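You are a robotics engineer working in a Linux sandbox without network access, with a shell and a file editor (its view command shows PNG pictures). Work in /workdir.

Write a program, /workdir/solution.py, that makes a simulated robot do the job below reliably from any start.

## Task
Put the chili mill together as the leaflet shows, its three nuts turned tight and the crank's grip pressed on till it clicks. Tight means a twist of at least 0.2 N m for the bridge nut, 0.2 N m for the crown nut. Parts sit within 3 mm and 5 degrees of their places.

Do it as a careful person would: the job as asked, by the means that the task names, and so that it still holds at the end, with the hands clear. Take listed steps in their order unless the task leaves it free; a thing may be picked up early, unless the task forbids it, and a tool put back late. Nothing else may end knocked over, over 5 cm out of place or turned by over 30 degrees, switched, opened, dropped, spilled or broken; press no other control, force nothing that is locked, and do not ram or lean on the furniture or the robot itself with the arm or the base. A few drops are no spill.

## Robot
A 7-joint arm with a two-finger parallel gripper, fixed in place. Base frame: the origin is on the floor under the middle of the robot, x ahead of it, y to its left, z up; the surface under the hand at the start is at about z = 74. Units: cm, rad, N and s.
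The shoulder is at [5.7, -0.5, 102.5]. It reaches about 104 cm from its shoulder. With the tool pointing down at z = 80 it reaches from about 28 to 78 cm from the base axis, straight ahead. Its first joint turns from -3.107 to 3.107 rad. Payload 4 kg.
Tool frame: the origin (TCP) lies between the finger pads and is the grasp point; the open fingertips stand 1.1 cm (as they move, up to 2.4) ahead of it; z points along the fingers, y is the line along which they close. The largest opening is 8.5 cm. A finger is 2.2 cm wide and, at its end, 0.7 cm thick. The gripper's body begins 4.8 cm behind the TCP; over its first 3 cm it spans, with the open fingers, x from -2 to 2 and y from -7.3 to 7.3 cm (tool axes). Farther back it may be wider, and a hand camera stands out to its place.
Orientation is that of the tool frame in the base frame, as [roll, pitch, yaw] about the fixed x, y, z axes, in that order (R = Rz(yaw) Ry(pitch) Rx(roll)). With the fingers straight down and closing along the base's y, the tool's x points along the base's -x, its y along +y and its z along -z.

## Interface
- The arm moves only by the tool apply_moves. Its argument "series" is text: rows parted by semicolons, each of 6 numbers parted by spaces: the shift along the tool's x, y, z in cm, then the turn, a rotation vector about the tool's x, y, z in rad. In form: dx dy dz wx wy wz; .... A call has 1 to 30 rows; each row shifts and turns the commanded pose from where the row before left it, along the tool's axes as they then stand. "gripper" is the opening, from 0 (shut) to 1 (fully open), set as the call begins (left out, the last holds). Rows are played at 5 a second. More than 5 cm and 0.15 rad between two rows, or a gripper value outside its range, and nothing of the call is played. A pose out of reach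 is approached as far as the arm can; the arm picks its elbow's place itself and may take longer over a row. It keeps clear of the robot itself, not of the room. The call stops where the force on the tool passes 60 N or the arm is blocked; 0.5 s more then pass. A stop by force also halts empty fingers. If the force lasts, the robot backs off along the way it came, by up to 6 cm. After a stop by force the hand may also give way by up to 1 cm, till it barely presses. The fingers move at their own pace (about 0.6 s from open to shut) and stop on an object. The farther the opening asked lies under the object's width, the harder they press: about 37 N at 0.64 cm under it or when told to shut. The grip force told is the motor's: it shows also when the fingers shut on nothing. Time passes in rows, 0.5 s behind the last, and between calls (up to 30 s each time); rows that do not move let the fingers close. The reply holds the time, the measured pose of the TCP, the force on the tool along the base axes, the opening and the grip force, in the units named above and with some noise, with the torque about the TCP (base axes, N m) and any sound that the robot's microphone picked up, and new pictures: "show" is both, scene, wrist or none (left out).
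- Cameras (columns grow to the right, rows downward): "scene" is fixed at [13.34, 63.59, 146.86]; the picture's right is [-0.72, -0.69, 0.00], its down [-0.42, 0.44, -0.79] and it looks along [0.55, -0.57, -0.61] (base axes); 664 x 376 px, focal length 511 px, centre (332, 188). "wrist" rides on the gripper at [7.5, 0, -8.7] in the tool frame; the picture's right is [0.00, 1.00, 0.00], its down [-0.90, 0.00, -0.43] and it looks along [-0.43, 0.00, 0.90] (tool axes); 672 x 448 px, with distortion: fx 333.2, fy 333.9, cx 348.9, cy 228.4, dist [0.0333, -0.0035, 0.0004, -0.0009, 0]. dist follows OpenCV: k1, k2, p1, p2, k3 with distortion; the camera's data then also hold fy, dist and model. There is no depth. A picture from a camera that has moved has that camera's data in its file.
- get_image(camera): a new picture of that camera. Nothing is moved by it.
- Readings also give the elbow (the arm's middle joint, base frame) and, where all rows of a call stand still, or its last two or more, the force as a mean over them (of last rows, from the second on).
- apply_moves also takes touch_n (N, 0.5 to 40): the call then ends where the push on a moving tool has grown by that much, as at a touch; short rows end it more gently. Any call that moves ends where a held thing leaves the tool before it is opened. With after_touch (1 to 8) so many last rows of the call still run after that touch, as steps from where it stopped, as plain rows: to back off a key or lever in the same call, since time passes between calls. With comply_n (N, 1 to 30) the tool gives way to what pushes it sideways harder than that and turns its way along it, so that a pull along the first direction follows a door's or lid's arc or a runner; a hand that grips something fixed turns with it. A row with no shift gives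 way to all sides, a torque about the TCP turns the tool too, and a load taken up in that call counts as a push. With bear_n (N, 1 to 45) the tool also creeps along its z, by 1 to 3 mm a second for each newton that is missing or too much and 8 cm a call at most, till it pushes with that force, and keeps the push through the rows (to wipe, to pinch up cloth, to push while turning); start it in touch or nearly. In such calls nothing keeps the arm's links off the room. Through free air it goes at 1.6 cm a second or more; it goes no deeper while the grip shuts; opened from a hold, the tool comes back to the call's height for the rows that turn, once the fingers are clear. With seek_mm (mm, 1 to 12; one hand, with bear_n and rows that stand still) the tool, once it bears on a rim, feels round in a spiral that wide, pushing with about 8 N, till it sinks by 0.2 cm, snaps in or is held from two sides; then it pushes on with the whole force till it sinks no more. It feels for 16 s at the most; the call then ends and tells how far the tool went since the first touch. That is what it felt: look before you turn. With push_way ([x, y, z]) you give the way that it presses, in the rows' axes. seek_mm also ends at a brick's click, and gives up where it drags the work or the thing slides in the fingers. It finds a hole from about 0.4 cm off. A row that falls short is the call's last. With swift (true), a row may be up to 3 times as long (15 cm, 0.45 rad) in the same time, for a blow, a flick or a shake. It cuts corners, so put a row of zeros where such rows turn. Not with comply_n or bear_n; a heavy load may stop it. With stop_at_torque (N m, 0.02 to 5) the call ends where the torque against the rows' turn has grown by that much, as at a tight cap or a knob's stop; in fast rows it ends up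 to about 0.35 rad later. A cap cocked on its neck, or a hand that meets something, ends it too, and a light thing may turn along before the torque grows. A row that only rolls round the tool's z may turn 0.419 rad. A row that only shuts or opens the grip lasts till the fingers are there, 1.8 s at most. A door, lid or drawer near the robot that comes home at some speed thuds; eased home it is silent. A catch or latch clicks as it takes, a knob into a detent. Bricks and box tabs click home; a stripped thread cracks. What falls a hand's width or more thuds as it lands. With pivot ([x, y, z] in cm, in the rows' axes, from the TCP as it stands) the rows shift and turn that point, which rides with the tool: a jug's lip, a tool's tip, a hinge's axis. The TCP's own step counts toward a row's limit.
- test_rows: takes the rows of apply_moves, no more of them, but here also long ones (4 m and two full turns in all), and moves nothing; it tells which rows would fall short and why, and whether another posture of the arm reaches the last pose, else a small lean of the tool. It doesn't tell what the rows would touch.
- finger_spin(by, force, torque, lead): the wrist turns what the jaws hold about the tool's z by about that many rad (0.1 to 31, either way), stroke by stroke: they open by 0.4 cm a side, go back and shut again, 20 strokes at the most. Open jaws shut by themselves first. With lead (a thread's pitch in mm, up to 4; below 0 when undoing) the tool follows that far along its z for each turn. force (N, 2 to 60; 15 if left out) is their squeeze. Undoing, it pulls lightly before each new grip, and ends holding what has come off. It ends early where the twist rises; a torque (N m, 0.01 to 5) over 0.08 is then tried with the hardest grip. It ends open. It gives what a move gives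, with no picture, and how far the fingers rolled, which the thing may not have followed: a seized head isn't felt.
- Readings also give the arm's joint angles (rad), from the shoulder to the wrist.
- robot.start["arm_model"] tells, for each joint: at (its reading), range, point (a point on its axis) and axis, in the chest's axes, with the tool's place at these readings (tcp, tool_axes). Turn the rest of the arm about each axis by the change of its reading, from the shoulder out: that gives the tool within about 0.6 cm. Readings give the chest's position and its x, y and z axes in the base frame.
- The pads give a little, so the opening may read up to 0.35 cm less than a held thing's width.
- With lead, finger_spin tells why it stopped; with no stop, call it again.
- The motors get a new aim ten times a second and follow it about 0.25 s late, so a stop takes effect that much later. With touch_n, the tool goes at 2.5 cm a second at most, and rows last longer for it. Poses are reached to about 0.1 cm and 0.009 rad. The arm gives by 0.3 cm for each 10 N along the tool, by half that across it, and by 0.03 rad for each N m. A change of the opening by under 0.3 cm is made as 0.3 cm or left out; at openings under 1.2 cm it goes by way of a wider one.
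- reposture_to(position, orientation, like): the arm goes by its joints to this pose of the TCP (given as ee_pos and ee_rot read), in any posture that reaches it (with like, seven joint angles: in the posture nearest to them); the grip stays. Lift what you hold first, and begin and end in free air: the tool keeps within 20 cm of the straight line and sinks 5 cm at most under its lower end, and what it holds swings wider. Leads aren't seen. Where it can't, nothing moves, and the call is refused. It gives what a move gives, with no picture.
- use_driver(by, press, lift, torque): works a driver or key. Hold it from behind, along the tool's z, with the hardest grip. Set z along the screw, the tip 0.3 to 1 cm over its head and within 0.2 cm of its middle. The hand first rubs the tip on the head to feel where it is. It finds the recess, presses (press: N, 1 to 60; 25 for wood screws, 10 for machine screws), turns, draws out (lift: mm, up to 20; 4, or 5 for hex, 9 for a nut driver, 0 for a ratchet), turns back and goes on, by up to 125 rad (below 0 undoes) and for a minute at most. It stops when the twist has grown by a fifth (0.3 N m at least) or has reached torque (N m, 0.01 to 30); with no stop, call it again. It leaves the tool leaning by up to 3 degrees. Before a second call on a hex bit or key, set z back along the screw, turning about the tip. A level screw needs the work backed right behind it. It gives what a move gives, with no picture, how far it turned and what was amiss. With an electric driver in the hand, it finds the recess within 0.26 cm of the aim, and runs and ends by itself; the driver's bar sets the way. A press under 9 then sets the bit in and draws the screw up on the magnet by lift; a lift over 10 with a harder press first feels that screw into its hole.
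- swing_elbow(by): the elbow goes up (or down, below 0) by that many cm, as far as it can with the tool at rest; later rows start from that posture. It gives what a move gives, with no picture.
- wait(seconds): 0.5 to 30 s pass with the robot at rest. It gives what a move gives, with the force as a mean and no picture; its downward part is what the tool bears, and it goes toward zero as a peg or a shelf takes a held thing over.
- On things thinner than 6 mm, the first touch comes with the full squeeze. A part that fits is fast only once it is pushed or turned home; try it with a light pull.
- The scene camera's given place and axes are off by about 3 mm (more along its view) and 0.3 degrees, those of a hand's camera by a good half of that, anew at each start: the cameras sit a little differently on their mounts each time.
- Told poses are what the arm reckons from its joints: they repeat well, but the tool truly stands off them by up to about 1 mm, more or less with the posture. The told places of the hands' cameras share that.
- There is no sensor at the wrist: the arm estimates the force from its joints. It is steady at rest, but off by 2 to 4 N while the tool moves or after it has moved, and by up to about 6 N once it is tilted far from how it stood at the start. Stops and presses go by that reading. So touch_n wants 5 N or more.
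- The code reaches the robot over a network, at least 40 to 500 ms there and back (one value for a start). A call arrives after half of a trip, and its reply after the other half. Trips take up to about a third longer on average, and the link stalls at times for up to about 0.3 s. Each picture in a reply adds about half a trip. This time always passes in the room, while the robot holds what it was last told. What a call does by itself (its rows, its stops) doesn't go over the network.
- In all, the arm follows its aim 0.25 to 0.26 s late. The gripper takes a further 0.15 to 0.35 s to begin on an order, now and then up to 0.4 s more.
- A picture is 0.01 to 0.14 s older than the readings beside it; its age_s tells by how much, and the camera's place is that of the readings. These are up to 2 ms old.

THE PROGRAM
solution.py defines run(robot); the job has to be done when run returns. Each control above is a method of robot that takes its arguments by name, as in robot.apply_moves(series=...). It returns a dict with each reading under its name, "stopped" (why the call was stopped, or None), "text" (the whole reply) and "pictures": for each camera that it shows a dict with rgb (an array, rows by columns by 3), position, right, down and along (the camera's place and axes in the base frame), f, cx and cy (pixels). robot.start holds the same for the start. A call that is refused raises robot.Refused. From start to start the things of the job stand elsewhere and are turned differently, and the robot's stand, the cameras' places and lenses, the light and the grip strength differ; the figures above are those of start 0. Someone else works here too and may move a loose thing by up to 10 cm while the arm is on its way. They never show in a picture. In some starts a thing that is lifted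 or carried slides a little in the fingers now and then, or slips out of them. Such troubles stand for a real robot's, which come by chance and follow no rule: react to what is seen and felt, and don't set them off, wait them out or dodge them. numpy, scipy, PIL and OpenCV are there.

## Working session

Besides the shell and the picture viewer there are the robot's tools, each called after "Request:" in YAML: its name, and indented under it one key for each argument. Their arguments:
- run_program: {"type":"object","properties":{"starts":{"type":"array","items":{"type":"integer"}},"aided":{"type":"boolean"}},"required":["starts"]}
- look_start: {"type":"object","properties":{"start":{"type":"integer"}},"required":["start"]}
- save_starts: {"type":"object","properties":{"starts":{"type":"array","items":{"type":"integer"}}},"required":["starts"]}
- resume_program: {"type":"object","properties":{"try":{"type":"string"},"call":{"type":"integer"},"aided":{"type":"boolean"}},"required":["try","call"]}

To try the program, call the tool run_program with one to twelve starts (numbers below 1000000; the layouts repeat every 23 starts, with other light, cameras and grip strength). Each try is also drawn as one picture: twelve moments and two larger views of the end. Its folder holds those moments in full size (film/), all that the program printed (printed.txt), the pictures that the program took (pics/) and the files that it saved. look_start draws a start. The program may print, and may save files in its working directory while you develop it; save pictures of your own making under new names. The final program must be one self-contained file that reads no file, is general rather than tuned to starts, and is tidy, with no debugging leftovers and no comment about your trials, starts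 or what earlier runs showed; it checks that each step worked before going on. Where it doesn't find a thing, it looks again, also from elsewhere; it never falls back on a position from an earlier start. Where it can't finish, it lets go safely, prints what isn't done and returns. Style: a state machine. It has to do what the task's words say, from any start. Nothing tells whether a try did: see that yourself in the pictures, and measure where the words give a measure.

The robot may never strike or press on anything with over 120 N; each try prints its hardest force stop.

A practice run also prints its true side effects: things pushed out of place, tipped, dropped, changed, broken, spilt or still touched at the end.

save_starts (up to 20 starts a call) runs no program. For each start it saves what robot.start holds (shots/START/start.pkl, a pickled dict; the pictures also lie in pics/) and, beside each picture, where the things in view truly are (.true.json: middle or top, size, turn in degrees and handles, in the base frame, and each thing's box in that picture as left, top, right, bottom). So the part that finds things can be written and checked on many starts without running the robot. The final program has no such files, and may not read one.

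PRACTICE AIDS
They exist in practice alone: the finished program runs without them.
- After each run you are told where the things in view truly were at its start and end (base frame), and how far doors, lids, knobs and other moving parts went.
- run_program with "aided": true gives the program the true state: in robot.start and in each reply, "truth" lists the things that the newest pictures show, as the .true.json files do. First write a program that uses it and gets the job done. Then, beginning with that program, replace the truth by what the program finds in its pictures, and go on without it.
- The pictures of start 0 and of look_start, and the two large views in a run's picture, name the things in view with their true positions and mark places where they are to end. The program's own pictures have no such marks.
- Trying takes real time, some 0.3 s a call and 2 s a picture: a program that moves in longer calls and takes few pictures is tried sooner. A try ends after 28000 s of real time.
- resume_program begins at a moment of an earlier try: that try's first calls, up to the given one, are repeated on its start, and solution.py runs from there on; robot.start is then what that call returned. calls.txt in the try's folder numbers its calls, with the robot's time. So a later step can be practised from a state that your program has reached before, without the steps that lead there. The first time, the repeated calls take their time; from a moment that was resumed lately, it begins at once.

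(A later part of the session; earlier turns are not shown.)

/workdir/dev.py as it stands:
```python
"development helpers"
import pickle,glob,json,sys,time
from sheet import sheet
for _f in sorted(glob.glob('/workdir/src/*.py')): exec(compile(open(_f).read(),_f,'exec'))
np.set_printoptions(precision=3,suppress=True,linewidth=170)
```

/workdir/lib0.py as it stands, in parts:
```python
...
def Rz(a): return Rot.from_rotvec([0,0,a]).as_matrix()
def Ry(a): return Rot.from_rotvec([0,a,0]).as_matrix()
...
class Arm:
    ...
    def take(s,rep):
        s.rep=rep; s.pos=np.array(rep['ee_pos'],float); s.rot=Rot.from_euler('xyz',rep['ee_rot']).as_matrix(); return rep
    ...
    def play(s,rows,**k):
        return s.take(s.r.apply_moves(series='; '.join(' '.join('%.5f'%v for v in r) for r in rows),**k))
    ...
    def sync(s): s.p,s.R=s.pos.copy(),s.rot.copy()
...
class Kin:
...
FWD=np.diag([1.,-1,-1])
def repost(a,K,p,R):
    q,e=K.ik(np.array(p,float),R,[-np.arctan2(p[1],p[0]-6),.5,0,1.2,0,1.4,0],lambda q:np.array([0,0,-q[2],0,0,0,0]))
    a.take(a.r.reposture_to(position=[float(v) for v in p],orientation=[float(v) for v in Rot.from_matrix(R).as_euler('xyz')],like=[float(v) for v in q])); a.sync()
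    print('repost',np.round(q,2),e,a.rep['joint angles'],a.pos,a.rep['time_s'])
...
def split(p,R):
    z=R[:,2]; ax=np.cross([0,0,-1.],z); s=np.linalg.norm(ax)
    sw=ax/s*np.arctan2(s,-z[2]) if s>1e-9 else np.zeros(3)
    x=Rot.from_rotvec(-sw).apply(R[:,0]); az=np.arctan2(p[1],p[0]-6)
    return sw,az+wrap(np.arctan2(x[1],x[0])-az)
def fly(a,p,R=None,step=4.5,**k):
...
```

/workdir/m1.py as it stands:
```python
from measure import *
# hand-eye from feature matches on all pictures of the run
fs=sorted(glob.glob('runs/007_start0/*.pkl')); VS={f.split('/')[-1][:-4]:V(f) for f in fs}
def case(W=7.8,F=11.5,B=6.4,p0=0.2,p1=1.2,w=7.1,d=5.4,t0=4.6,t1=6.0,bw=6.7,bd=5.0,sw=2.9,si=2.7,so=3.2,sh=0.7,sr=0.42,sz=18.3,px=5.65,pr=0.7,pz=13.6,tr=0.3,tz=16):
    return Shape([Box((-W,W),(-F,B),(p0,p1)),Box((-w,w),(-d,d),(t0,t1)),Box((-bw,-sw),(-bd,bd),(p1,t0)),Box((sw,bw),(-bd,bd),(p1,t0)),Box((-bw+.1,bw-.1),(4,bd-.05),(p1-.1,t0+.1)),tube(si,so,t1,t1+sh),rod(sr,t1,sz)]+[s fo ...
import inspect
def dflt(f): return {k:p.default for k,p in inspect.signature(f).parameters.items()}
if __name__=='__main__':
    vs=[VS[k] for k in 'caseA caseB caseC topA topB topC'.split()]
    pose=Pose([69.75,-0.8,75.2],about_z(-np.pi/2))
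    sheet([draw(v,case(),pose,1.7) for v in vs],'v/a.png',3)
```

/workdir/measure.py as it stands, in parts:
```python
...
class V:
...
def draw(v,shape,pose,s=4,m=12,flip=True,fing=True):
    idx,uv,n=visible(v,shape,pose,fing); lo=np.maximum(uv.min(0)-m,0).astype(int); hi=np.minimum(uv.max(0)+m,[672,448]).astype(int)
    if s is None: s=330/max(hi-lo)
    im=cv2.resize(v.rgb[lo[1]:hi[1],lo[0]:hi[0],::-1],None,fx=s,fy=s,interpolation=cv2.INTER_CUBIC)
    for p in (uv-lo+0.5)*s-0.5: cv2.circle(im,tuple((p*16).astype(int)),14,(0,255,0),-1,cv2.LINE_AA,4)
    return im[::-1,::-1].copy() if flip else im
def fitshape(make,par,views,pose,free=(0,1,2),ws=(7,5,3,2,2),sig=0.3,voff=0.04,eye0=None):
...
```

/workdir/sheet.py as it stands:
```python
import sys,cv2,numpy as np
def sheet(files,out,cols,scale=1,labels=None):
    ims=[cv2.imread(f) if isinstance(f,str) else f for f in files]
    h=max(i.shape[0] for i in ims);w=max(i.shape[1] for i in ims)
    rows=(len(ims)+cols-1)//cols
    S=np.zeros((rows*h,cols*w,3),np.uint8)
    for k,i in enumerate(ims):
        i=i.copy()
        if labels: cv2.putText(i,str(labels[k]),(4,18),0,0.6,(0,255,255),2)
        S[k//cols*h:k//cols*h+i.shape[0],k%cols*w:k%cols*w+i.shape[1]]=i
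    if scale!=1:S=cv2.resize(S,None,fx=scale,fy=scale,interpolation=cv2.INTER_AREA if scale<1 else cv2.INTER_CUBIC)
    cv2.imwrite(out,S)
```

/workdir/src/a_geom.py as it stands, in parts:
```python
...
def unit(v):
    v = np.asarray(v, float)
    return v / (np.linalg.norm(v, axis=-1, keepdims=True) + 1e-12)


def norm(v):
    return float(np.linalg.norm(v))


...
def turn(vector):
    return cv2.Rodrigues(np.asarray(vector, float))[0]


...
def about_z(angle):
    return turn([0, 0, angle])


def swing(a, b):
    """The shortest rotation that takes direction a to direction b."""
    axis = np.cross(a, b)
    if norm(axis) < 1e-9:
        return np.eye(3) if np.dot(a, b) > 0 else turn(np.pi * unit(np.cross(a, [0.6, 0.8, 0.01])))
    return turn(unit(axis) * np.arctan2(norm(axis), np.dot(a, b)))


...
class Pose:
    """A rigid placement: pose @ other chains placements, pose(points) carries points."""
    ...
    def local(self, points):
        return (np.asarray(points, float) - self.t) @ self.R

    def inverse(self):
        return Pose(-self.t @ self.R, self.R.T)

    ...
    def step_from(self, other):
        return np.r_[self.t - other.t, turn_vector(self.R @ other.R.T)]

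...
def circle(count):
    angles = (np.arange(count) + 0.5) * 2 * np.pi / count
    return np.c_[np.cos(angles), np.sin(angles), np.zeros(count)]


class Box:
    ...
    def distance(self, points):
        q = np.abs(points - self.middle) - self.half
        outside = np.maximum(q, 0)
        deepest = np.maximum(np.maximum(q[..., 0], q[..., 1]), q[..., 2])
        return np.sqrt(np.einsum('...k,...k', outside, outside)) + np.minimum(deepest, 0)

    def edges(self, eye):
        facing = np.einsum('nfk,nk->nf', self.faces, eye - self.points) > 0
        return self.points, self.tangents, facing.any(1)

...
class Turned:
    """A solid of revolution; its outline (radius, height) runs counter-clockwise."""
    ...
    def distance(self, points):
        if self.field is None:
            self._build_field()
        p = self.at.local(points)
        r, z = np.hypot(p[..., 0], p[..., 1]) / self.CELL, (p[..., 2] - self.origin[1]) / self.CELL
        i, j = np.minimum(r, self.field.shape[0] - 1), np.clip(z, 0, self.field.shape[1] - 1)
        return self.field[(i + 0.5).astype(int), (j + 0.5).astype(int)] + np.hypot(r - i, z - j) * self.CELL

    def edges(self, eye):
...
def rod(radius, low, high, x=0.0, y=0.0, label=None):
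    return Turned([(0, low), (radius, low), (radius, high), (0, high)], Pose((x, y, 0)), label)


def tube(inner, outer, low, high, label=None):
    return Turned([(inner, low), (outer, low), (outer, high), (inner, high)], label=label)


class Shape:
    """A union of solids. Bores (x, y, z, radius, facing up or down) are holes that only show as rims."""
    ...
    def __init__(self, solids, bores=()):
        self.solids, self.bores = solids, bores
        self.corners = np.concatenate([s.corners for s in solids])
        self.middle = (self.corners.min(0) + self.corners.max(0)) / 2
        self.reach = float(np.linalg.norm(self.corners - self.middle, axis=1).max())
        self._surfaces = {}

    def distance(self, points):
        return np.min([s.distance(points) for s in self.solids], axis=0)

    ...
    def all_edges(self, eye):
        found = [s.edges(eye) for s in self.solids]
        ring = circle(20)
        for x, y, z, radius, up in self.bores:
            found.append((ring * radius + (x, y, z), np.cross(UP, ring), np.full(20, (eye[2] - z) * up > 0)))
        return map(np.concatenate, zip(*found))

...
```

View /workdir/v/a.png

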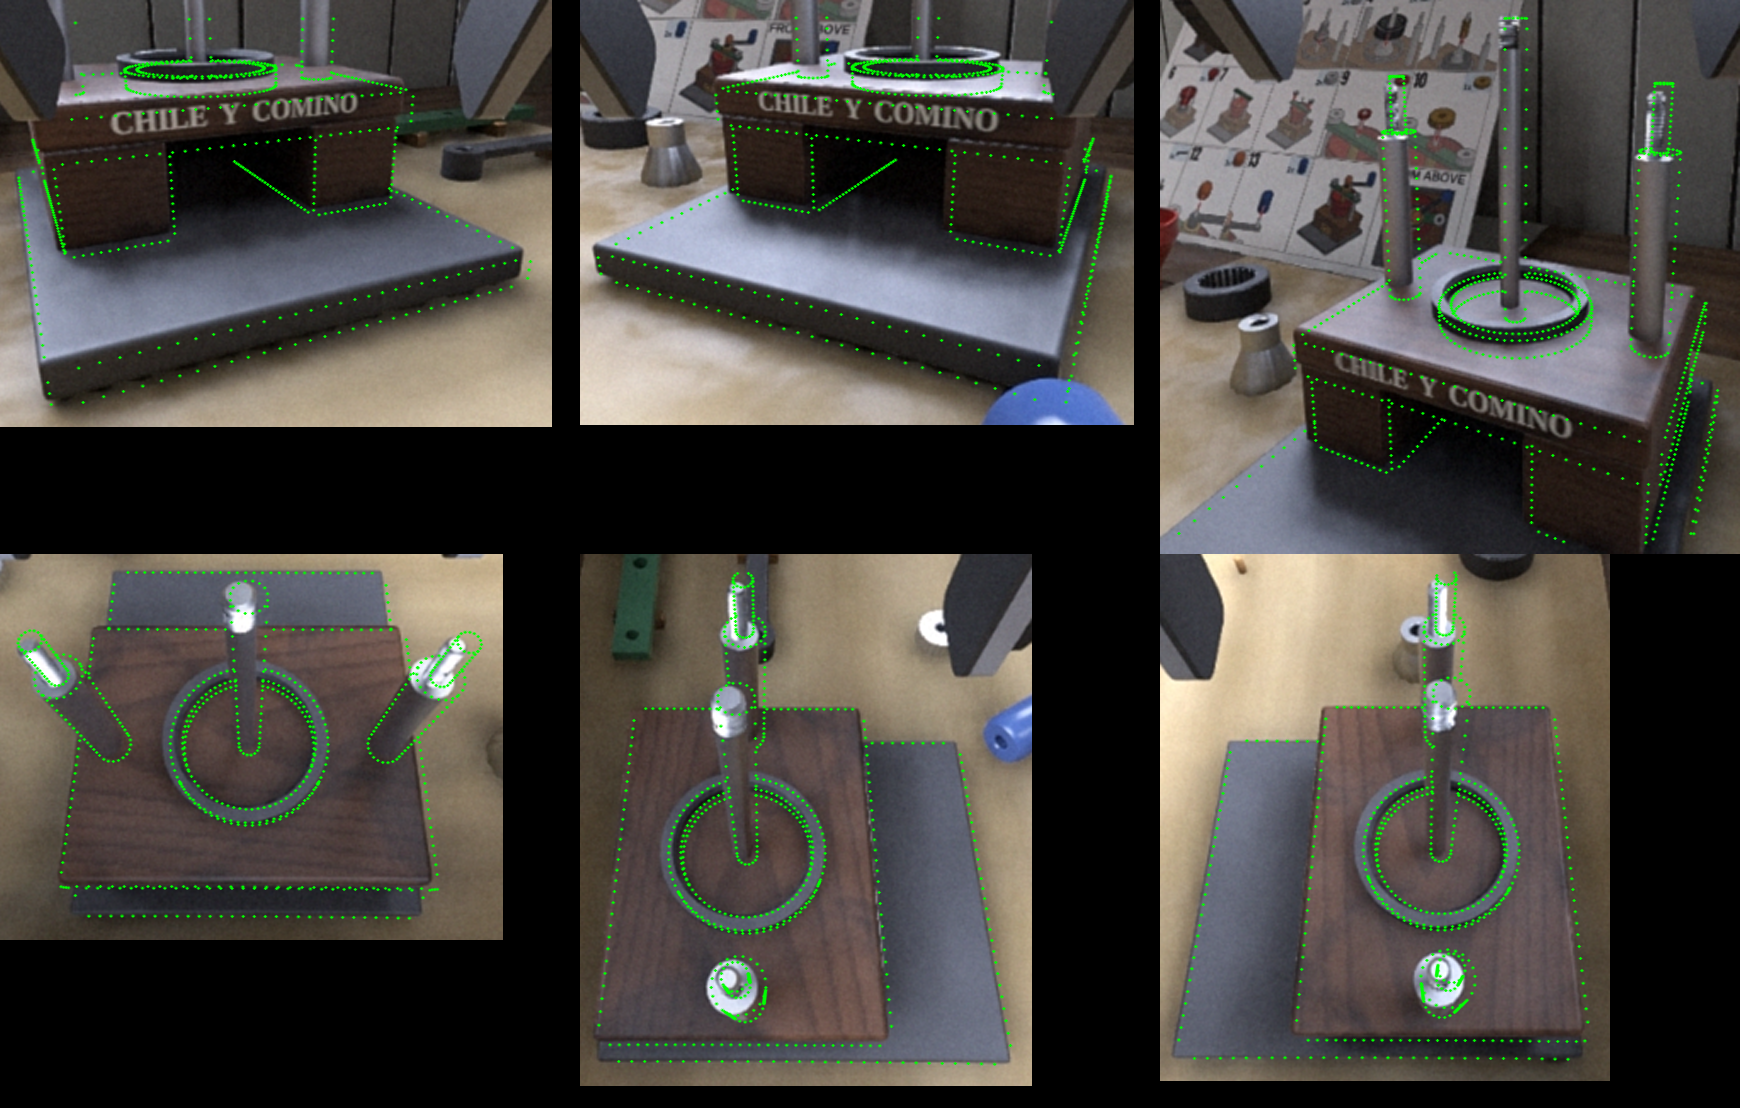

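```bash
cd /workdir; cat > handeye.py <<'E'
from measure import *
def handeye(vs,verbose=True):
    sift=cv2.SIFT_create(1500,contrastThreshold=0.015); F=[]
    for v in vs:
        m=np.full((448,672),255,np.uint8); m[270:,:250]=0; m[270:,460:]=0
        k,d=sift.detectAndCompute(cv2.cvtColor(v.rgb,cv2.COLOR_RGB2GRAY),m); p=v.p
        K=np.array([[p['f'],0,p['cx']],[0,p['fy'],p['cy']],[0,0,1]])
        xy=cv2.undistortPoints(np.array([a.pt for a in k])[:,None]-0.25,K,np.array(p['dist']))[:,0]; F.append((np.c_[xy,np.ones(len(xy))],d))
    bf=cv2.BFMatcher(); I=[];J=[];A=[];B=[]
    for i in range(len(vs)):
        for j in range(i):
            if norm(vs[i].told.t-vs[j].told.t)<3: continue
            m=[a for a,b in bf.knnMatch(F[i][1],F[j][1],2) if a.distance<0.7*b.distance]
            for a in m: I.append(i);J.append(j);A.append(F[i][0][a.queryIdx]);B.append(F[j][0][a.trainIdx])
    I,J,A,B=map(np.array,(I,J,A,B))
    def res(x,k=slice(None)):
        c=[v.told@Pose(x[:3],turn(x[3:6])) for v in vs]; R=np.array([a.R for a in c]); t=np.array([a.t for a in c])
        a=np.einsum('nij,nj->ni',R[I[k]],A[k]); b=np.einsum('nij,nj->ni',R[J[k]],B[k]); e=unit(t[I[k]]-t[J[k]])
        na=np.cross(e,a); nb=np.cross(e,b)
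        return 333*(na*b).sum(1)/np.sqrt((np.einsum('nij,ni->nj',R[J[k]],na)[:,:2]**2).sum(1)+(np.einsum('nij,ni->nj',R[I[k]],nb)[:,:2]**2).sum(1))
    k=np.abs(res(np.zeros(6)))<6
    s=least_squares(lambda x:np.r_[res(x,k),x[:3]/0.3,x[3:]/0.005],np.zeros(6),loss='cauchy',f_scale=0.7,x_scale=[1,1,1,.02,.02,.02])
    if verbose: print(k.sum(),'t',s.x[:3],'r mrad',s.x[3:]*1e3,'med',np.median(np.abs(res(np.zeros(6),k))).round(2),np.median(np.abs(s.fun)).round(2))
    return s.x
if __name__=='__main__':
    fs=sorted(glob.glob('runs/007_start0/*.pkl')); vs=[V(f) for f in fs]
    x=handeye(vs); np.save('he0.npy',x); handeye(vs[::2]); handeye(vs[1::2])
    m=np.array([(v.tool.inverse()@v.told).step_from(Pose([7.5,0,-8.75],np.c_[[0,1,0],[-.9023,0,-.4311],[-.4311,0,.9023]])) for v in vs]); print(m.mean(0),m.std(0))
E
time python3 handeye.py
```

```text
2724 t [-0.212  0.028 -0.09 ] r mrad [-0.69   1.362  2.417] med 0.48 0.4
461 t [-0.212  0.071 -0.084] r mrad [-2.299  1.752  2.184] med 0.67 0.44
852 t [-0.178  0.051 -0.086] r mrad [ 0.96  -0.264  1.795] med 0.44 0.39
[ 0.    -0.021 -0.021  0.    -0.     0.   ] [0.032 0.024 0.024 0.001 0.001 0.001]
real	0m6.939s
user	0m9.470s
sys	0m1.372s
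```

```bash
cd /workdir; cat > m2.py <<'E'
from m1 import *
x=np.load('he0.npy'); 
for v in VS.values(): v.cam=v.told@Pose(x[:3],turn(x[3:]))
if __name__=='__main__':
    vs=[VS[k] for k in 'caseA caseB caseC topA topB topC'.split()]
    pose=Pose([69.75,-0.8,75.2],about_z(-np.pi/2))
    par=dflt(case); par.update(p0=.35,p1=1.35,t0=4.8,t1=6.3,w=7.0,pz=13.5,tz=15.6,sz=18.3,bw=6.8,bd=5.2)
    sh,ps,pv=fitshape(case,par,vs,pose,free=(0,1,5),ws=(5,4,3,2,2,2))
    sheet([draw(v,sh,p,1.7) for v,p in zip(vs,pv)][:3],'v/a.png',3)
E
time python3 m2.py
```

```text
{'W': 7.726, 'F': 11.425, 'B': 6.431, 'p0': 0.327, 'p1': 1.584, 'w': 6.895, 'd': 5.275, 't0': 5.049, 't1': 6.627, 'bw': 6.781, 'bd': 5.091, 'sw': 2.884, 'si': 2.808, 'so': 3.288, 'sh': 0.668, 'sr': 0.392, 'sz': 18.276, 'px': 5.674, 'pr': 0.648, 'pz': 13.42, 'tr': 0.275, 'tz': 15.717} pose [69.696 -0.781 75.2  ] -90.0 med 0.33 offs 0.036
real	0m4.969s
user	0m5.703s
sys	0m0.104s
```

View /workdir/v/a.png

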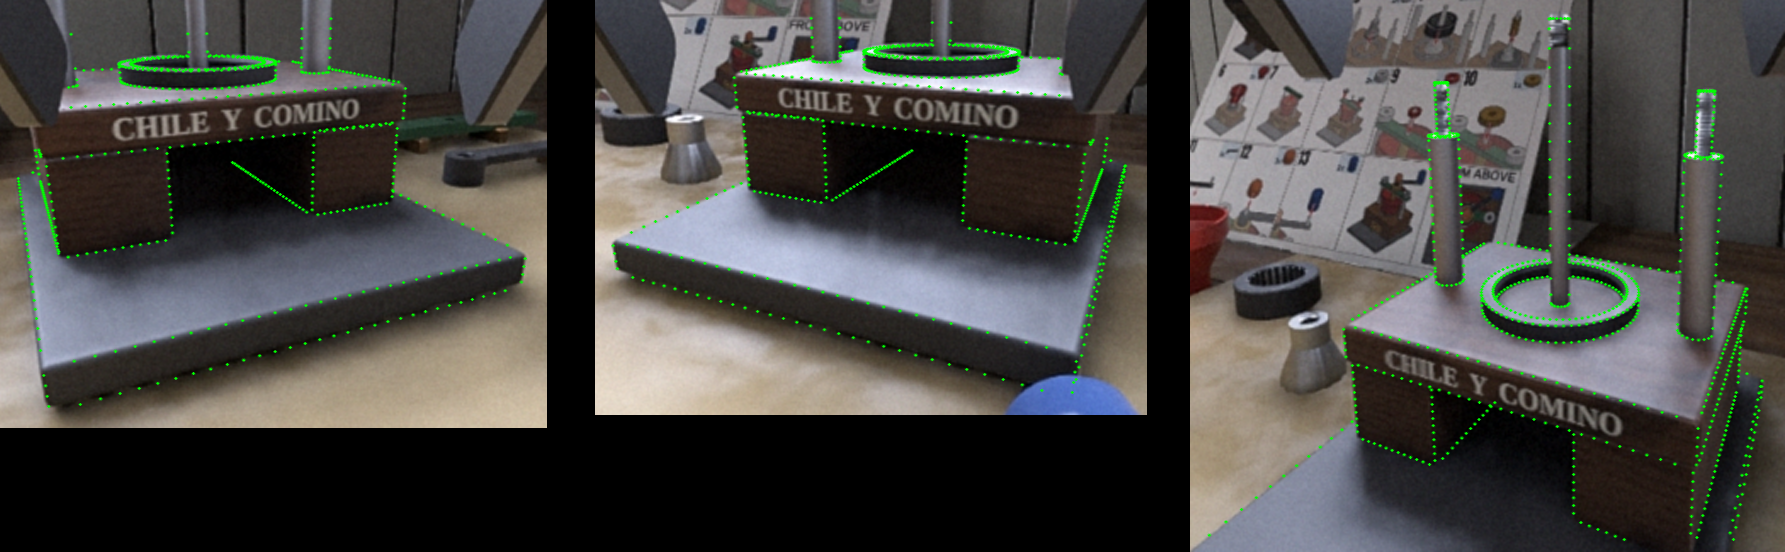

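```bash
cd /workdir; cat > m3.py <<'E'
from m2 import *
def cone(R=1.58,b=0.25,r=0.95,n=2.05,h=3.2,i=0.56): return Shape([Turned([(i,0),(R,0),(R,b),(r,n),(r,h),(i,h)])])
def ring(R=2.6,i=1.8,h=2.0): return Shape([tube(i,R,0,h)])
def sleeve(R=0.8,i=0.5,h=3.5): return Shape([tube(i,R,0,h)])
def hopper(R=4.7,t=0.25,h=5.8,b=4.7,n=1.8,r=3.0,i=2.7,m=1.9): return Shape([Turned([(i,0),(r,0),(r,n),(R,b),(R,h),(R-t,h),(R-t,b+.05),(i,m)])])
def nut(R=1.33,h=1.5,b=0.35,r=0.8,i=0.38): return Shape([Turned([(i,0),(r,0),(r,b),(R,b),(R,h),(i,h)])])
def crown(R=1.3,a=1.55,r1=1.12,z1=1.95,r2=0.7,h=2.2,c=0.12): return Shape([Turned([(0,0),(R-c,0),(R,c),(R,a),(r1,z1),(r2,h),(0,h)])])
def grip(R=1.4,c=0.25,cz=.3,a=3.5,r1=1.25,z1=3.85,r2=0.9,h=4.0,i=.5): return Shape([Turned([(i,0),(R-c,0),(R,cz),(R,a),(r1,z1),(r2,h),(0,h),(0,2),(i,2)])])
def collar(R=1.87,i=0.52,h=1.0): return Shape([tube(i,R,0,h)])
def washer(R=1.08,i=0.52,h=0.5,z=0.0,pr=0.65): return Shape([tube(i,R,z,h),rod(pr,-0.8,z)])
def till(w=2.75,L=4.5,h=3.1,t=0.35,f=0.3,kz=1.55,kr=0.8,k0=0.9,k1=2.2,sr=0.35,c=.2):
    return Shape([Box((-w,-w+t),(-L,L),(0,h)),Box((w-t,w),(-L,L),(0,h)),Box((-w,w),(-L,-L+t),(0,h)),Box((-w,w),(L-t,L),(0,h)),Box((-w+t,w-t),(-L+t,L-t),(0,f)),
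      Turned([(0,0),(sr,0),(sr,k0),(kr-c,k0),(kr,k0+c),(kr,k1-c),(kr-c,k1),(0,k1)],Pose((0,-L,kz),turn([np.pi/2,0,0])))])
def crank(R=1.05,i=0.52,h=1.6,w=0.7,a=1.0,L=9.0,px=8.0,pr=0.42,ph=3.6): return Shape([tube(i,R,0,h),Box((.8,L),(-w,w),(a,h)),rod(pr,h,ph,px)])
def bridge(L=7.0,w=1.1,h=0.8,i=0.52,j=0.42,px=5.68): return Shape([Box((-L,L),(-w,w),(0,h))],[(0,0,h,i,1),(px,0,h,j,1),(-px,0,h,j,1)])
def blocks(L=7.0,w=1.1,h=0.8,bx=3.3,bw=.4,bl=1.6): return Shape([Box((-L,L),(-w,w),(0,h))]+[Box((s*bx-bw,s*bx+bw),(-bl,bl),(-1,0)) for s in(-1,1)])
Y=about_z(-np.pi/2)
def V3(n,e=(80,55,22)): return [VS[f'{n}{k}'] for k in e]
J=[(cone,V3('cone'),Pose([68.7,13.2,75.2])),(ring,V3('ring',(55,22))+[VS['hopper80']],Pose([74,22.3,75.2])),(sleeve,V3('sleeve'),Pose([54.1,30.1,74])),(hopper,V3('hopper',(55,22))+[VS['ring55']],Pose([72.9,33.4,74])),
 (nut,V3('nut'),Pose([44.4,-11.3,74])),(crown,V3('crown'),Pose([44.3,-16.3,74])),(collar,V3('collar'),Pose([46.6,-29.3,74])),(washer,V3('washer'),Pose([60.7,-26.8,76])),
 (grip,V3('grip')+[VS['caseA'],VS['topB'],VS['topC']],None),
 (till,V3('till')+V3('tillc')+V3('tillb'),Pose([45.6,5.7,74],about_z(0.017))),(crank,V3('crank')+[VS['topA'],VS['caseA']],Pose([69.2,-15.7,75.2],Y)),(bridge,V3('bridge')+V3('crank'),Pose([76.7,-21.3,76.2],Y))]
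ims=[]
for f,vs,pose in J:
    print(f.__name__,end=' ')
    free=(0,1,5) if f in(till,crank,bridge) else (0,1)
    if pose is None:
        ax=unit([-np.cos(.55),-np.sin(.55),0]); pose=Pose(np.array([54.1,-9.5,76.6])-2*ax,swing(UP,ax)); free=(0,1,5)
    sh,ps,pv=fitshape(f,dflt(f),vs,pose,free=free,ws=(6,4,3,2,2,2),sig=0.1)
    ims+=[draw(v,sh,p,None) for v,p in list(zip(vs,pv))[1:3]]
sheet(ims,'v/a.png',6)
E
time python3 m3.py
```

```text
cone {'R': 1.609, 'b': 0.334, 'r': 0.96, 'n': 2.053, 'h': 3.24, 'i': 0.47} pose [68.744 13.19  75.2  ] -0.0 med 0.28 offs 0.016
ring {'R': 2.593, 'i': 1.693, 'h': 1.997} pose [74.02  22.288 75.2  ] -0.0 med 0.36 offs 0.021
sleeve {'R': 0.791, 'i': 0.441, 'h': 3.498} pose [54.116 30.055 74.   ] -0.0 med 0.45 offs 0.008
hopper {'R': 4.718, 't': 0.209, 'h': 5.851, 'b': 4.554, 'n': 1.605, 'r': 3.04, 'i': 2.785, 'm': 1.932} pose [72.96  33.416 74.   ] -0.0 med 0.26 offs 0.02
nut {'R': 1.343, 'h': 1.587, 'b': 0.485, 'r': 0.752, 'i': 0.334} pose [ 44.409 -11.235  74.   ] -0.0 med 0.25 offs 0.006
crown {'R': 1.282, 'a': 1.585, 'r1': 1.053, 'z1': 1.899, 'r2': 0.726, 'h': 2.322, 'c': 0.325} pose [ 44.322 -16.22   74.   ] 0.0 med 0.19 offs 0.011
collar {'R': 1.894, 'i': 0.481, 'h': 1.067} pose [ 46.636 -29.234  74.   ] 0.0 med 0.54 offs 0.02
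washer {'R': 1.096, 'i': 0.452, 'h': 0.576, 'z': 0.103, 'pr': 0.66} pose [ 60.713 -26.738  76.   ] 0.0 med 0.33 offs 0.017
grip {'R': 1.374, 'c': 0.148, 'cz': 0.251, 'a': 3.348, 'r1': 1.127, 'z1': 3.789, 'r2': 0.947, 'h': 3.91, 'i': 0.435} pose [55.841 -8.484 76.6  ] -58.9 med 0.35 offs 0.018
till {'w': 2.704, 'L': 4.501, 'h': 3.127, 't': 0.322, 'f': 0.426, 'kz': 1.794, 'kr': 0.879, 'k0': 0.778, 'k1': 2.077, 'sr': 0.364, 'c': 0.23} pose [45.568  5.615 74.   ] 0.6 med 0.31 offs 0.03
crank {'R': 1.08, 'i': 0.417, 'h': 1.638, 'w': 0.668, 'a': 1.102, 'L': 9.005, 'px': 7.975, 'pr': 0.324, 'ph': 3.693} pose [ 69.237 -15.751  75.2  ] -89.9 med 0.32 offs 0.016
bridge {'L': 7.008, 'w': 1.104, 'h': 0.828, 'i': 0.435, 'j': 0.35, 'px': 5.709} pose [ 76.785 -21.247  76.2  ] -90.0 med 0.19 offs 0.026
real	0m7.958s
user	0m8.547s
sys	0m0.181s
```

View /workdir/v/a.png

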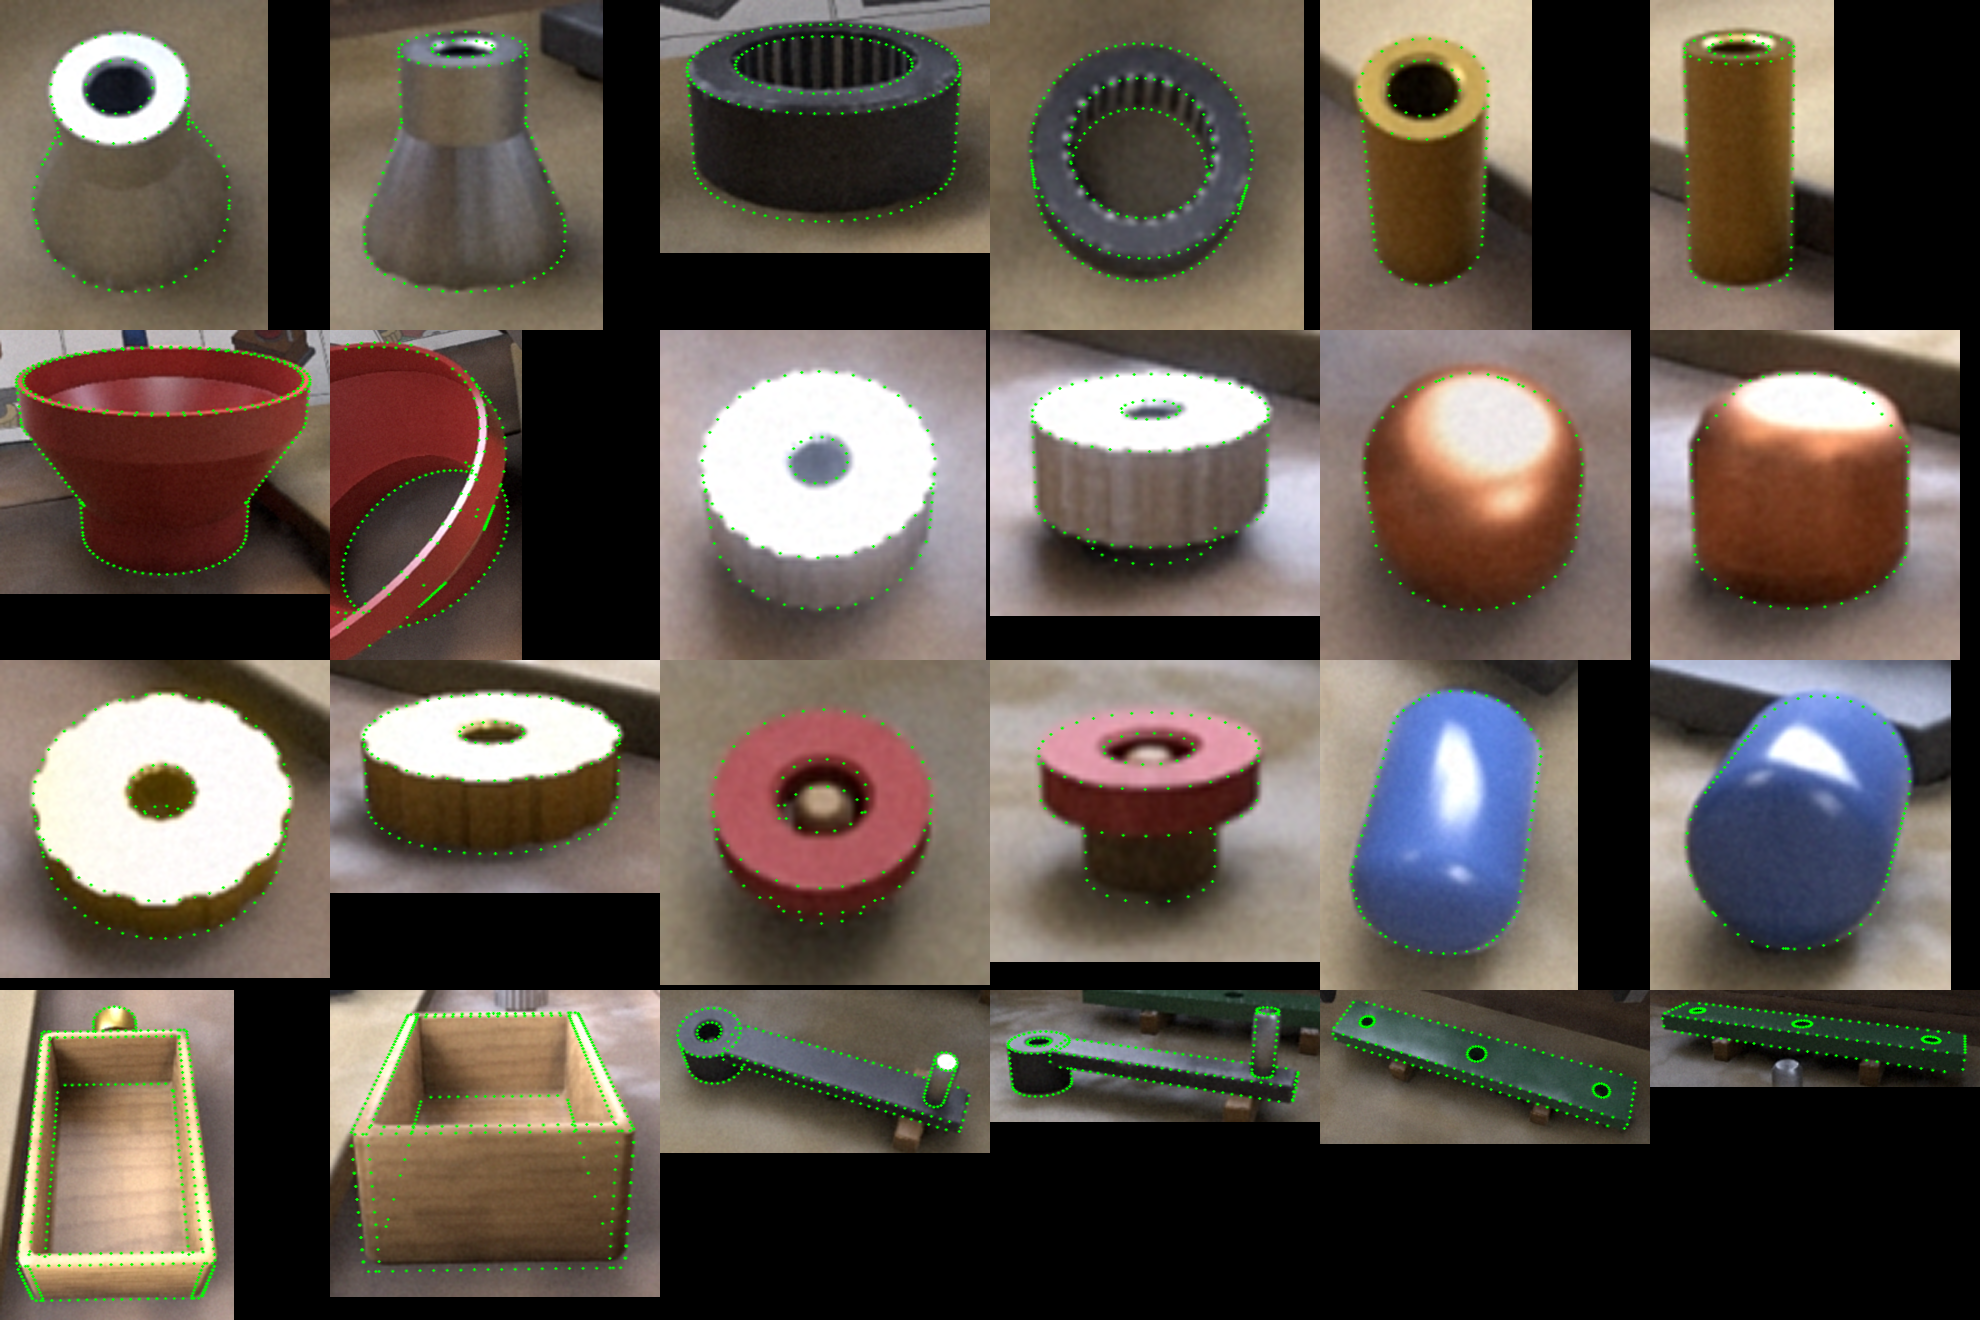

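```bash
cd /workdir
cat > e1.py <<'E'
def run(robot):
    a=Arm(robot); K=Kin(robot.start)
    repost(a,K,[50,20,105],FWD)
    def both(n,**k):
        rep=a.play([np.zeros(6)]*4,show='both',**k); pickle.dump(dict(rep=rep),open(n+'.pkl','wb')); print(n,rep['width'],rep['finger_force'],rep['time_s'])
    c=np.array([13.34,63.59,146.86]); al=np.array([0.5457,-0.5709,-0.6134])
    z=unit(np.array([-0.4239,0.4434,-0.7898])*0.3+[0,0,-1.0]*np.ones(3))
    for k,(yaw,g) in enumerate(((-46+90,1),(-46+90,0),(-46+180,1),(-46+180,.3),(-46,0.0))):
        fly(a,c+al*52+[0,0,-9],Rz(np.radians(yaw))@FWD); both('h%d'%k,gripper=g)
    fly(a,[54,14,95],Ry(-0.3)@FWD)
    for g in (1,.8,.6,.4,.3,.2,.1,0): both('g%02d'%(g*10),gripper=g)
    # finger length by touch on the board
    for g in (0,.3,.65,1):
        fly(a,[54,14,79],FWD,gripper=g,still=4)
        r=a.play([[0,0,.15,0,0,0]]*25,touch_n=5); a.sync(); print(g,r['width'],r['ee_pos'],r['ft_force'],r['stopped']); 
        r=a.take(robot.wait(seconds=0.5)); print(r['ee_pos'],r['ft_force'])
        fly(a,[54,14,79],FWD)
    print(r['text'])
    print(robot.test_rows(series='0 0 -10 0 0 0; 40 0 0 0 0 0'))
def unit(v): return v/np.linalg.norm(v)
E
cat lib0.py e1.py > solution.py
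```

```text
(no output)
```

Request:
run_program:
  starts: [0]

```text
start 0: the program ran to its end; ended at 80 s after 37 calls; force stops 0; side effects: none; picture: runs/008_start0/film.png
truly, at the start (base frame, cm): mill case middle [67.2, -0.8, 84.3], turned -90.0 degrees; spice till middle [45.6, 4.6, 75.5], turned 1.0 degrees; cone burr middle [68.7, 13.2, 76.8], turned -90.0 degrees; ring burr middle [74.0, 22.3, 76.2], turned 62.0 degrees; spacer sleeve middle [54.1, 30.1, 75.7], turned -58.0 degrees; mill hopper middle [72.9, 33.4, 76.9], turned -98.0 degrees; mill bridge middle [76.7, -21.3, 76.6], turned -90.0 degrees; thrust washer middle [60.7, -26.8, 76.2], turned -90.0 degrees; setting collar middle [46.6, -29.3, 74.5], turned 47.0 degrees; mill crank middle [69.2, -19.7, 77.0], turned -90.0 degrees; bridge nut middle [44.4, -11.3, 74.7], turned 30.0 degrees; bridge nut middle [58.0, -16.3, 75.9], turned 87.0 degrees; crown nut middle [44.3, -16.3, 75.1], turned 166.0 degrees; crank grip middle [54.3, -9.8, 76.6], turned -146.0 degrees
truly, at the end (base frame, cm): mill case middle [67.2, -0.8, 84.3], turned -90.0 degrees; spice till middle [45.6, 4.6, 75.5], turned 1.0 degrees; cone burr middle [68.7, 13.2, 76.8], turned -90.0 degrees; ring burr middle [74.0, 22.3, 76.2], turned 62.0 degrees; spacer sleeve middle [54.1, 30.1, 75.7], turned -58.0 degrees; mill hopper middle [72.9, 33.4, 76.9], turned -98.0 degrees; mill bridge middle [76.7, -21.3, 76.6], turned -90.0 degrees; thrust washer middle [60.7, -26.8, 76.2], turned -90.0 degrees; setting collar middle [46.6, -29.3, 74.5], turned 47.0 degrees; mill crank middle [69.2, -19.7, 77.0], turned -90.0 degrees; bridge nut middle [44.4, -11.3, 74.7], turned 30.0 degrees;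 bridge nut middle [58.0, -16.3, 75.9], turned 87.0 degrees; crown nut middle [44.3, -16.3, 75.1], turned 166.0 degrees; crank grip middle [54.5, -10.2, 76.6], turned -58.0 degrees; mill board middle [65.2, -0.8, 75.2], turned -90.0 degrees; leaflet middle [92.3, 30.9, 87.3], turned -90.0 degrees
repost [ 0.42  0.42 -0.    1.3  -0.    1.41 -0.42] 2.135993748884882e-14 [0.422, 0.422, -0.002, 1.306, 0.002, 1.412, -0.426] [ 49.98  19.99 104.98] 6.2
h0 8.51 0.0 9.5
h1 0.0 29.7 13.0
h2 8.51 0.0 18.5
h3 2.53 0.2 21.8
h4 0.0 26.8 29.2
g10 8.51 0.1 33.9
g08 6.8 0.1 35.9
g06 5.13 0.2 37.9
g04 3.41 0.1 40.1
g03 2.53 0.2 42.1
g02 1.72 0.1 44.1
g01 0.84 0.1 46.2
g00 0.0 27.5 48.0
0 0.0 [53.93, 13.99, 77.56] [-0.5, 0.8, 0.3] stopped in row 12: the force on the tool changed by as much as was asked; the commanded pose now lies on the row's line, as far along as the tool got
[53.95, 14.0, 77.56] [-0.1, 1.0, 0.0]
0.3 2.6 [54.01, 13.98, 77.57] [0.4, 1.6, 0.7] stopped in row 13: the force on the tool changed by as much as was asked; the commanded pose now lies on the row's line, as far along as the tool got
[54.03, 13.99, 77.57] [0.7, 1.6, 0.2]
0.65 5.48 [54.01, 14.02, 77.19] [0.8, 0.0, 0.6] stopped in row 15: the force on the tool changed by as much as was asked; the commanded pose now lies on the row's line, as far along as the tool got
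[54.03, 14.03, 77.19] [1.0, 0.1, 0.2]
1 8.47 [54.02, 13.99, 76.29] [1.0, 1.9, 1.0] stopped in row 21: the force on the tool changed by as much as was asked; the commanded pose now lies on the row's line, as far along as the tool got
[54.02, 13.99, 76.29] [0.8, 1.7, 0.7]
time_s: 78.9
ee_pos: [54.02, 13.99, 76.29]
ee_rot: [-3.141, 0.0, -0.003]
ft_force: [0.8, 1.7, 0.7]
mean force: [0.89, 1.76, 0.78]
torque: [-0.44, 0.28, 0.27]
width: 8.47
finger_force: 0.1
joint angles: [0.267, 0.803, -0.021, 1.66, 0.024, 0.677, -0.305]
elbow: [35.41, 7.5, 131.71]
chest position: [0.0, -0.01, 102.47]
chest axes: [[1.0, 0.0, 0.0], [0.0, 1.0, 0.0], [0.0, 0.0, 1.0]]
{'stopped': None, 'text': 'would fall short: row 2 (row 2: joint 4 at its end (1 is at the shoulder); short by 17.9 cm and 0.0 rad; no clear posture reaches the last pose from here)', 'would fall short': 'row 2 (row 2: joint 4 at its end (1 is at the shoulder); short by 17.9 cm and 0.0 rad; no clear posture reaches the last pose from here)', 'pictures': {}}
```

```bash
cd /workdir; cat > src/b_models.py <<'E'


# ---------------------------------------------------------------- what things look like (cm)

LABELS = ('other', 'board', 'leaflet', 'plate', 'wood', 'seat', 'rods', 'till', 'knob', 'cone', 'ring', 'sleeve',
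          'hopper', 'bridge', 'nut', 'washer', 'collar', 'crank', 'crown', 'grip', 'bore')

POST_X, POST_TOP, STUD_TOP, SPINDLE_TOP = 5.7, 13.4, 15.7, 18.3
APRON_TOP, CASE_TOP, CASE_FRONT, SEAT_TOP = 1.6, 6.6, -5.15, 7.3
CRANK_THROW, CRANK_ANGLE, PIN_FOOT, PIN_TOP = 8.0, np.radians(40), 1.6, 3.6
BOARD_THICKNESS = 1.2

CASE = Shape(
    [Box((-7.74, 7.74), (-11.44, 6.44), (0.35, APRON_TOP), 'plate'),
     Box((-6.9, 6.9), (-5.28, 5.28), (5.05, CASE_TOP), 'wood'),
     Box((-6.8, -2.9), (CASE_FRONT, 5.15), (APRON_TOP, 5.05), 'wood'),
     Box((2.9, 6.8), (CASE_FRONT, 5.15), (APRON_TOP, 5.05), 'wood'),
     Box((-2.9, 2.9), (4.2, 5.15), (APRON_TOP, 5.05), 'wood'),
     tube(2.8, 3.29, CASE_TOP, SEAT_TOP, 'seat'),
     rod(0.4, CASE_TOP, SPINDLE_TOP, label='rods')]
    + [rod(0.65, CASE_TOP, POST_TOP, x, label='rods') for x in (-POST_X, POST_X)]
    + [rod(0.28, POST_TOP, STUD_TOP, x, label='rods') for x in (-POST_X, POST_X)])

SHAPES = {
    'till': Shape([Box((-2.72, -2.39), (-4.5, 4.5), (0, 3.1)), Box((2.39, 2.72), (-4.5, 4.5), (0, 3.1)),
                   Box((-2.72, 2.72), (-4.5, -4.17), (0, 3.1)), Box((-2.72, 2.72), (4.17, 4.5), (0, 3.1)),
                   Box((-2.39, 2.39), (-4.17, 4.17), (0, 0.38)),
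                   Turned([(0, 0), (0.37, 0), (0.37, 0.8), (0.66, 0.8), (0.89, 1.05), (0.89, 1.9), (0.66, 2.13),
                           (0, 2.13)], Pose((0, -4.5, 1.72), turn([np.pi / 2, 0, 0])), 'knob')]),
    'cone': Shape([Turned([(0.47, 0), (1.6, 0), (1.6, 0.3), (0.95, 2.0), (0.95, 3.2), (0.47, 3.2)])]),
    'ring': Shape([tube(1.72, 2.6, 0, 2.0)]),
    'sleeve': Shape([tube(0.45, 0.79, 0, 3.5)]),
    'hopper': Shape([Turned([(2.78, 0), (3.02, 0), (3.02, 1.6), (4.7, 4.52), (4.7, 5.8), (4.47, 5.8), (4.47, 4.6),
                             (2.78, 1.7)])]),
    'bridge': Shape([Box((-7, 7), (-1.1, 1.1), (0, 0.8))],
                    [(x, 0, z, r, up) for x, r in ((0, 0.45), (-POST_X, 0.36), (POST_X, 0.36))
                     for z, up in ((0.8, 1), (0, -1))]),
    'nut': Shape([Turned([(0.33, 0), (0.75, 0), (0.75, 0.4), (1.33, 0.4), (1.33, 1.5), (0.33, 1.5)])]),
    'washer': Shape([tube(0.47, 1.09, 0, 0.5)]),
    'collar': Shape([tube(0.48, 1.87, 0, 1.0)]),
    'crank': Shape([tube(0.45, 1.06, 0, PIN_FOOT), Box((0.8, 9.0), (-0.68, 0.68), (1.03, PIN_FOOT)),
                    rod(0.33, PIN_FOOT, PIN_TOP, CRANK_THROW)]),
    'crown': Shape([Turned([(0.42, 0), (1.05, 0), (1.29, 0.27), (1.29, 1.5), (1.08, 1.88), (0.7, 2.2), (0, 2.2),
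                            (0, 1.5), (0.42, 1.5)])]),
    'grip': Shape([Turned([(0.42, 0), (1.22, 0), (1.39, 0.25), (1.39, 3.4), (1.17, 3.83), (0.92, 3.97), (0, 3.97),
                           (0, 2.0), (0.42, 2.0)])]),
}
E
python3 - <<'E'
import re
s=open('src/a_geom.py').read()
s=s.replace('''        found = [s.edges(eye) for s in self.solids]
''','''        found = []
        for solid, seams in zip(self.solids, self.seams):
            points, tangents, shown = solid.edges(eye)
            shown[:len(seams)] &= ~seams
            found.append((points, tangents, shown))
''').replace('''        self._surfaces = {}
''','''        self._surfaces = {}
        self.seams = [np.any([np.zeros(len(a.points), bool)] + [b.distance(a.points) < 0.015 for b in solids
                              if b is not a and b.label == a.label], axis=0) for a in solids]
''')
open('src/a_geom.py','w').write(s)
E
python3 - <<'E'
from dev import *
ims=[];w=[]
for k in range(5):
    r=pickle.load(open(f'runs/008_start0/h{k}.pkl','rb'))['rep'];p=r['pictures']['scene']
    T=Pose(r['ee_pos'],Rotation.from_euler('xyz',r['ee_rot']).as_matrix()); C=Pose(p['position'],np.c_[p['right'],p['down'],p['along']])
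    def pr(P): c=C.local(T(P)); return (c[...,:2]/c[...,2:]*511+[332,188]-[200,0])*2
    im=cv2.resize(p['rgb'][:300,200:464,::-1],None,fx=2,fy=2,interpolation=cv2.INTER_CUBIC)
    for z in range(2,-26,-2):
        for o in range(-12,13,2):
            q=pr([o,0,z] if k in(0,1) else [0,o,z]); cv2.circle(im,tuple(q.astype(int)),2 if (o%10 or z%10) else 4,(0,255,0),-1)
    ims.append(im)
sheet(ims[:4],'v/a.png',4)
sheet([cv2.resize(pickle.load(open(f'runs/008_start0/g{k:02d}.pkl','rb'))['rep']['pictures']['wrist']['rgb'][220:,:,::-1],None,fx=1,fy=1) for k in (10,6,3,2,1,0)],'v/b.png',3)
E
```

```text
(no output)
```

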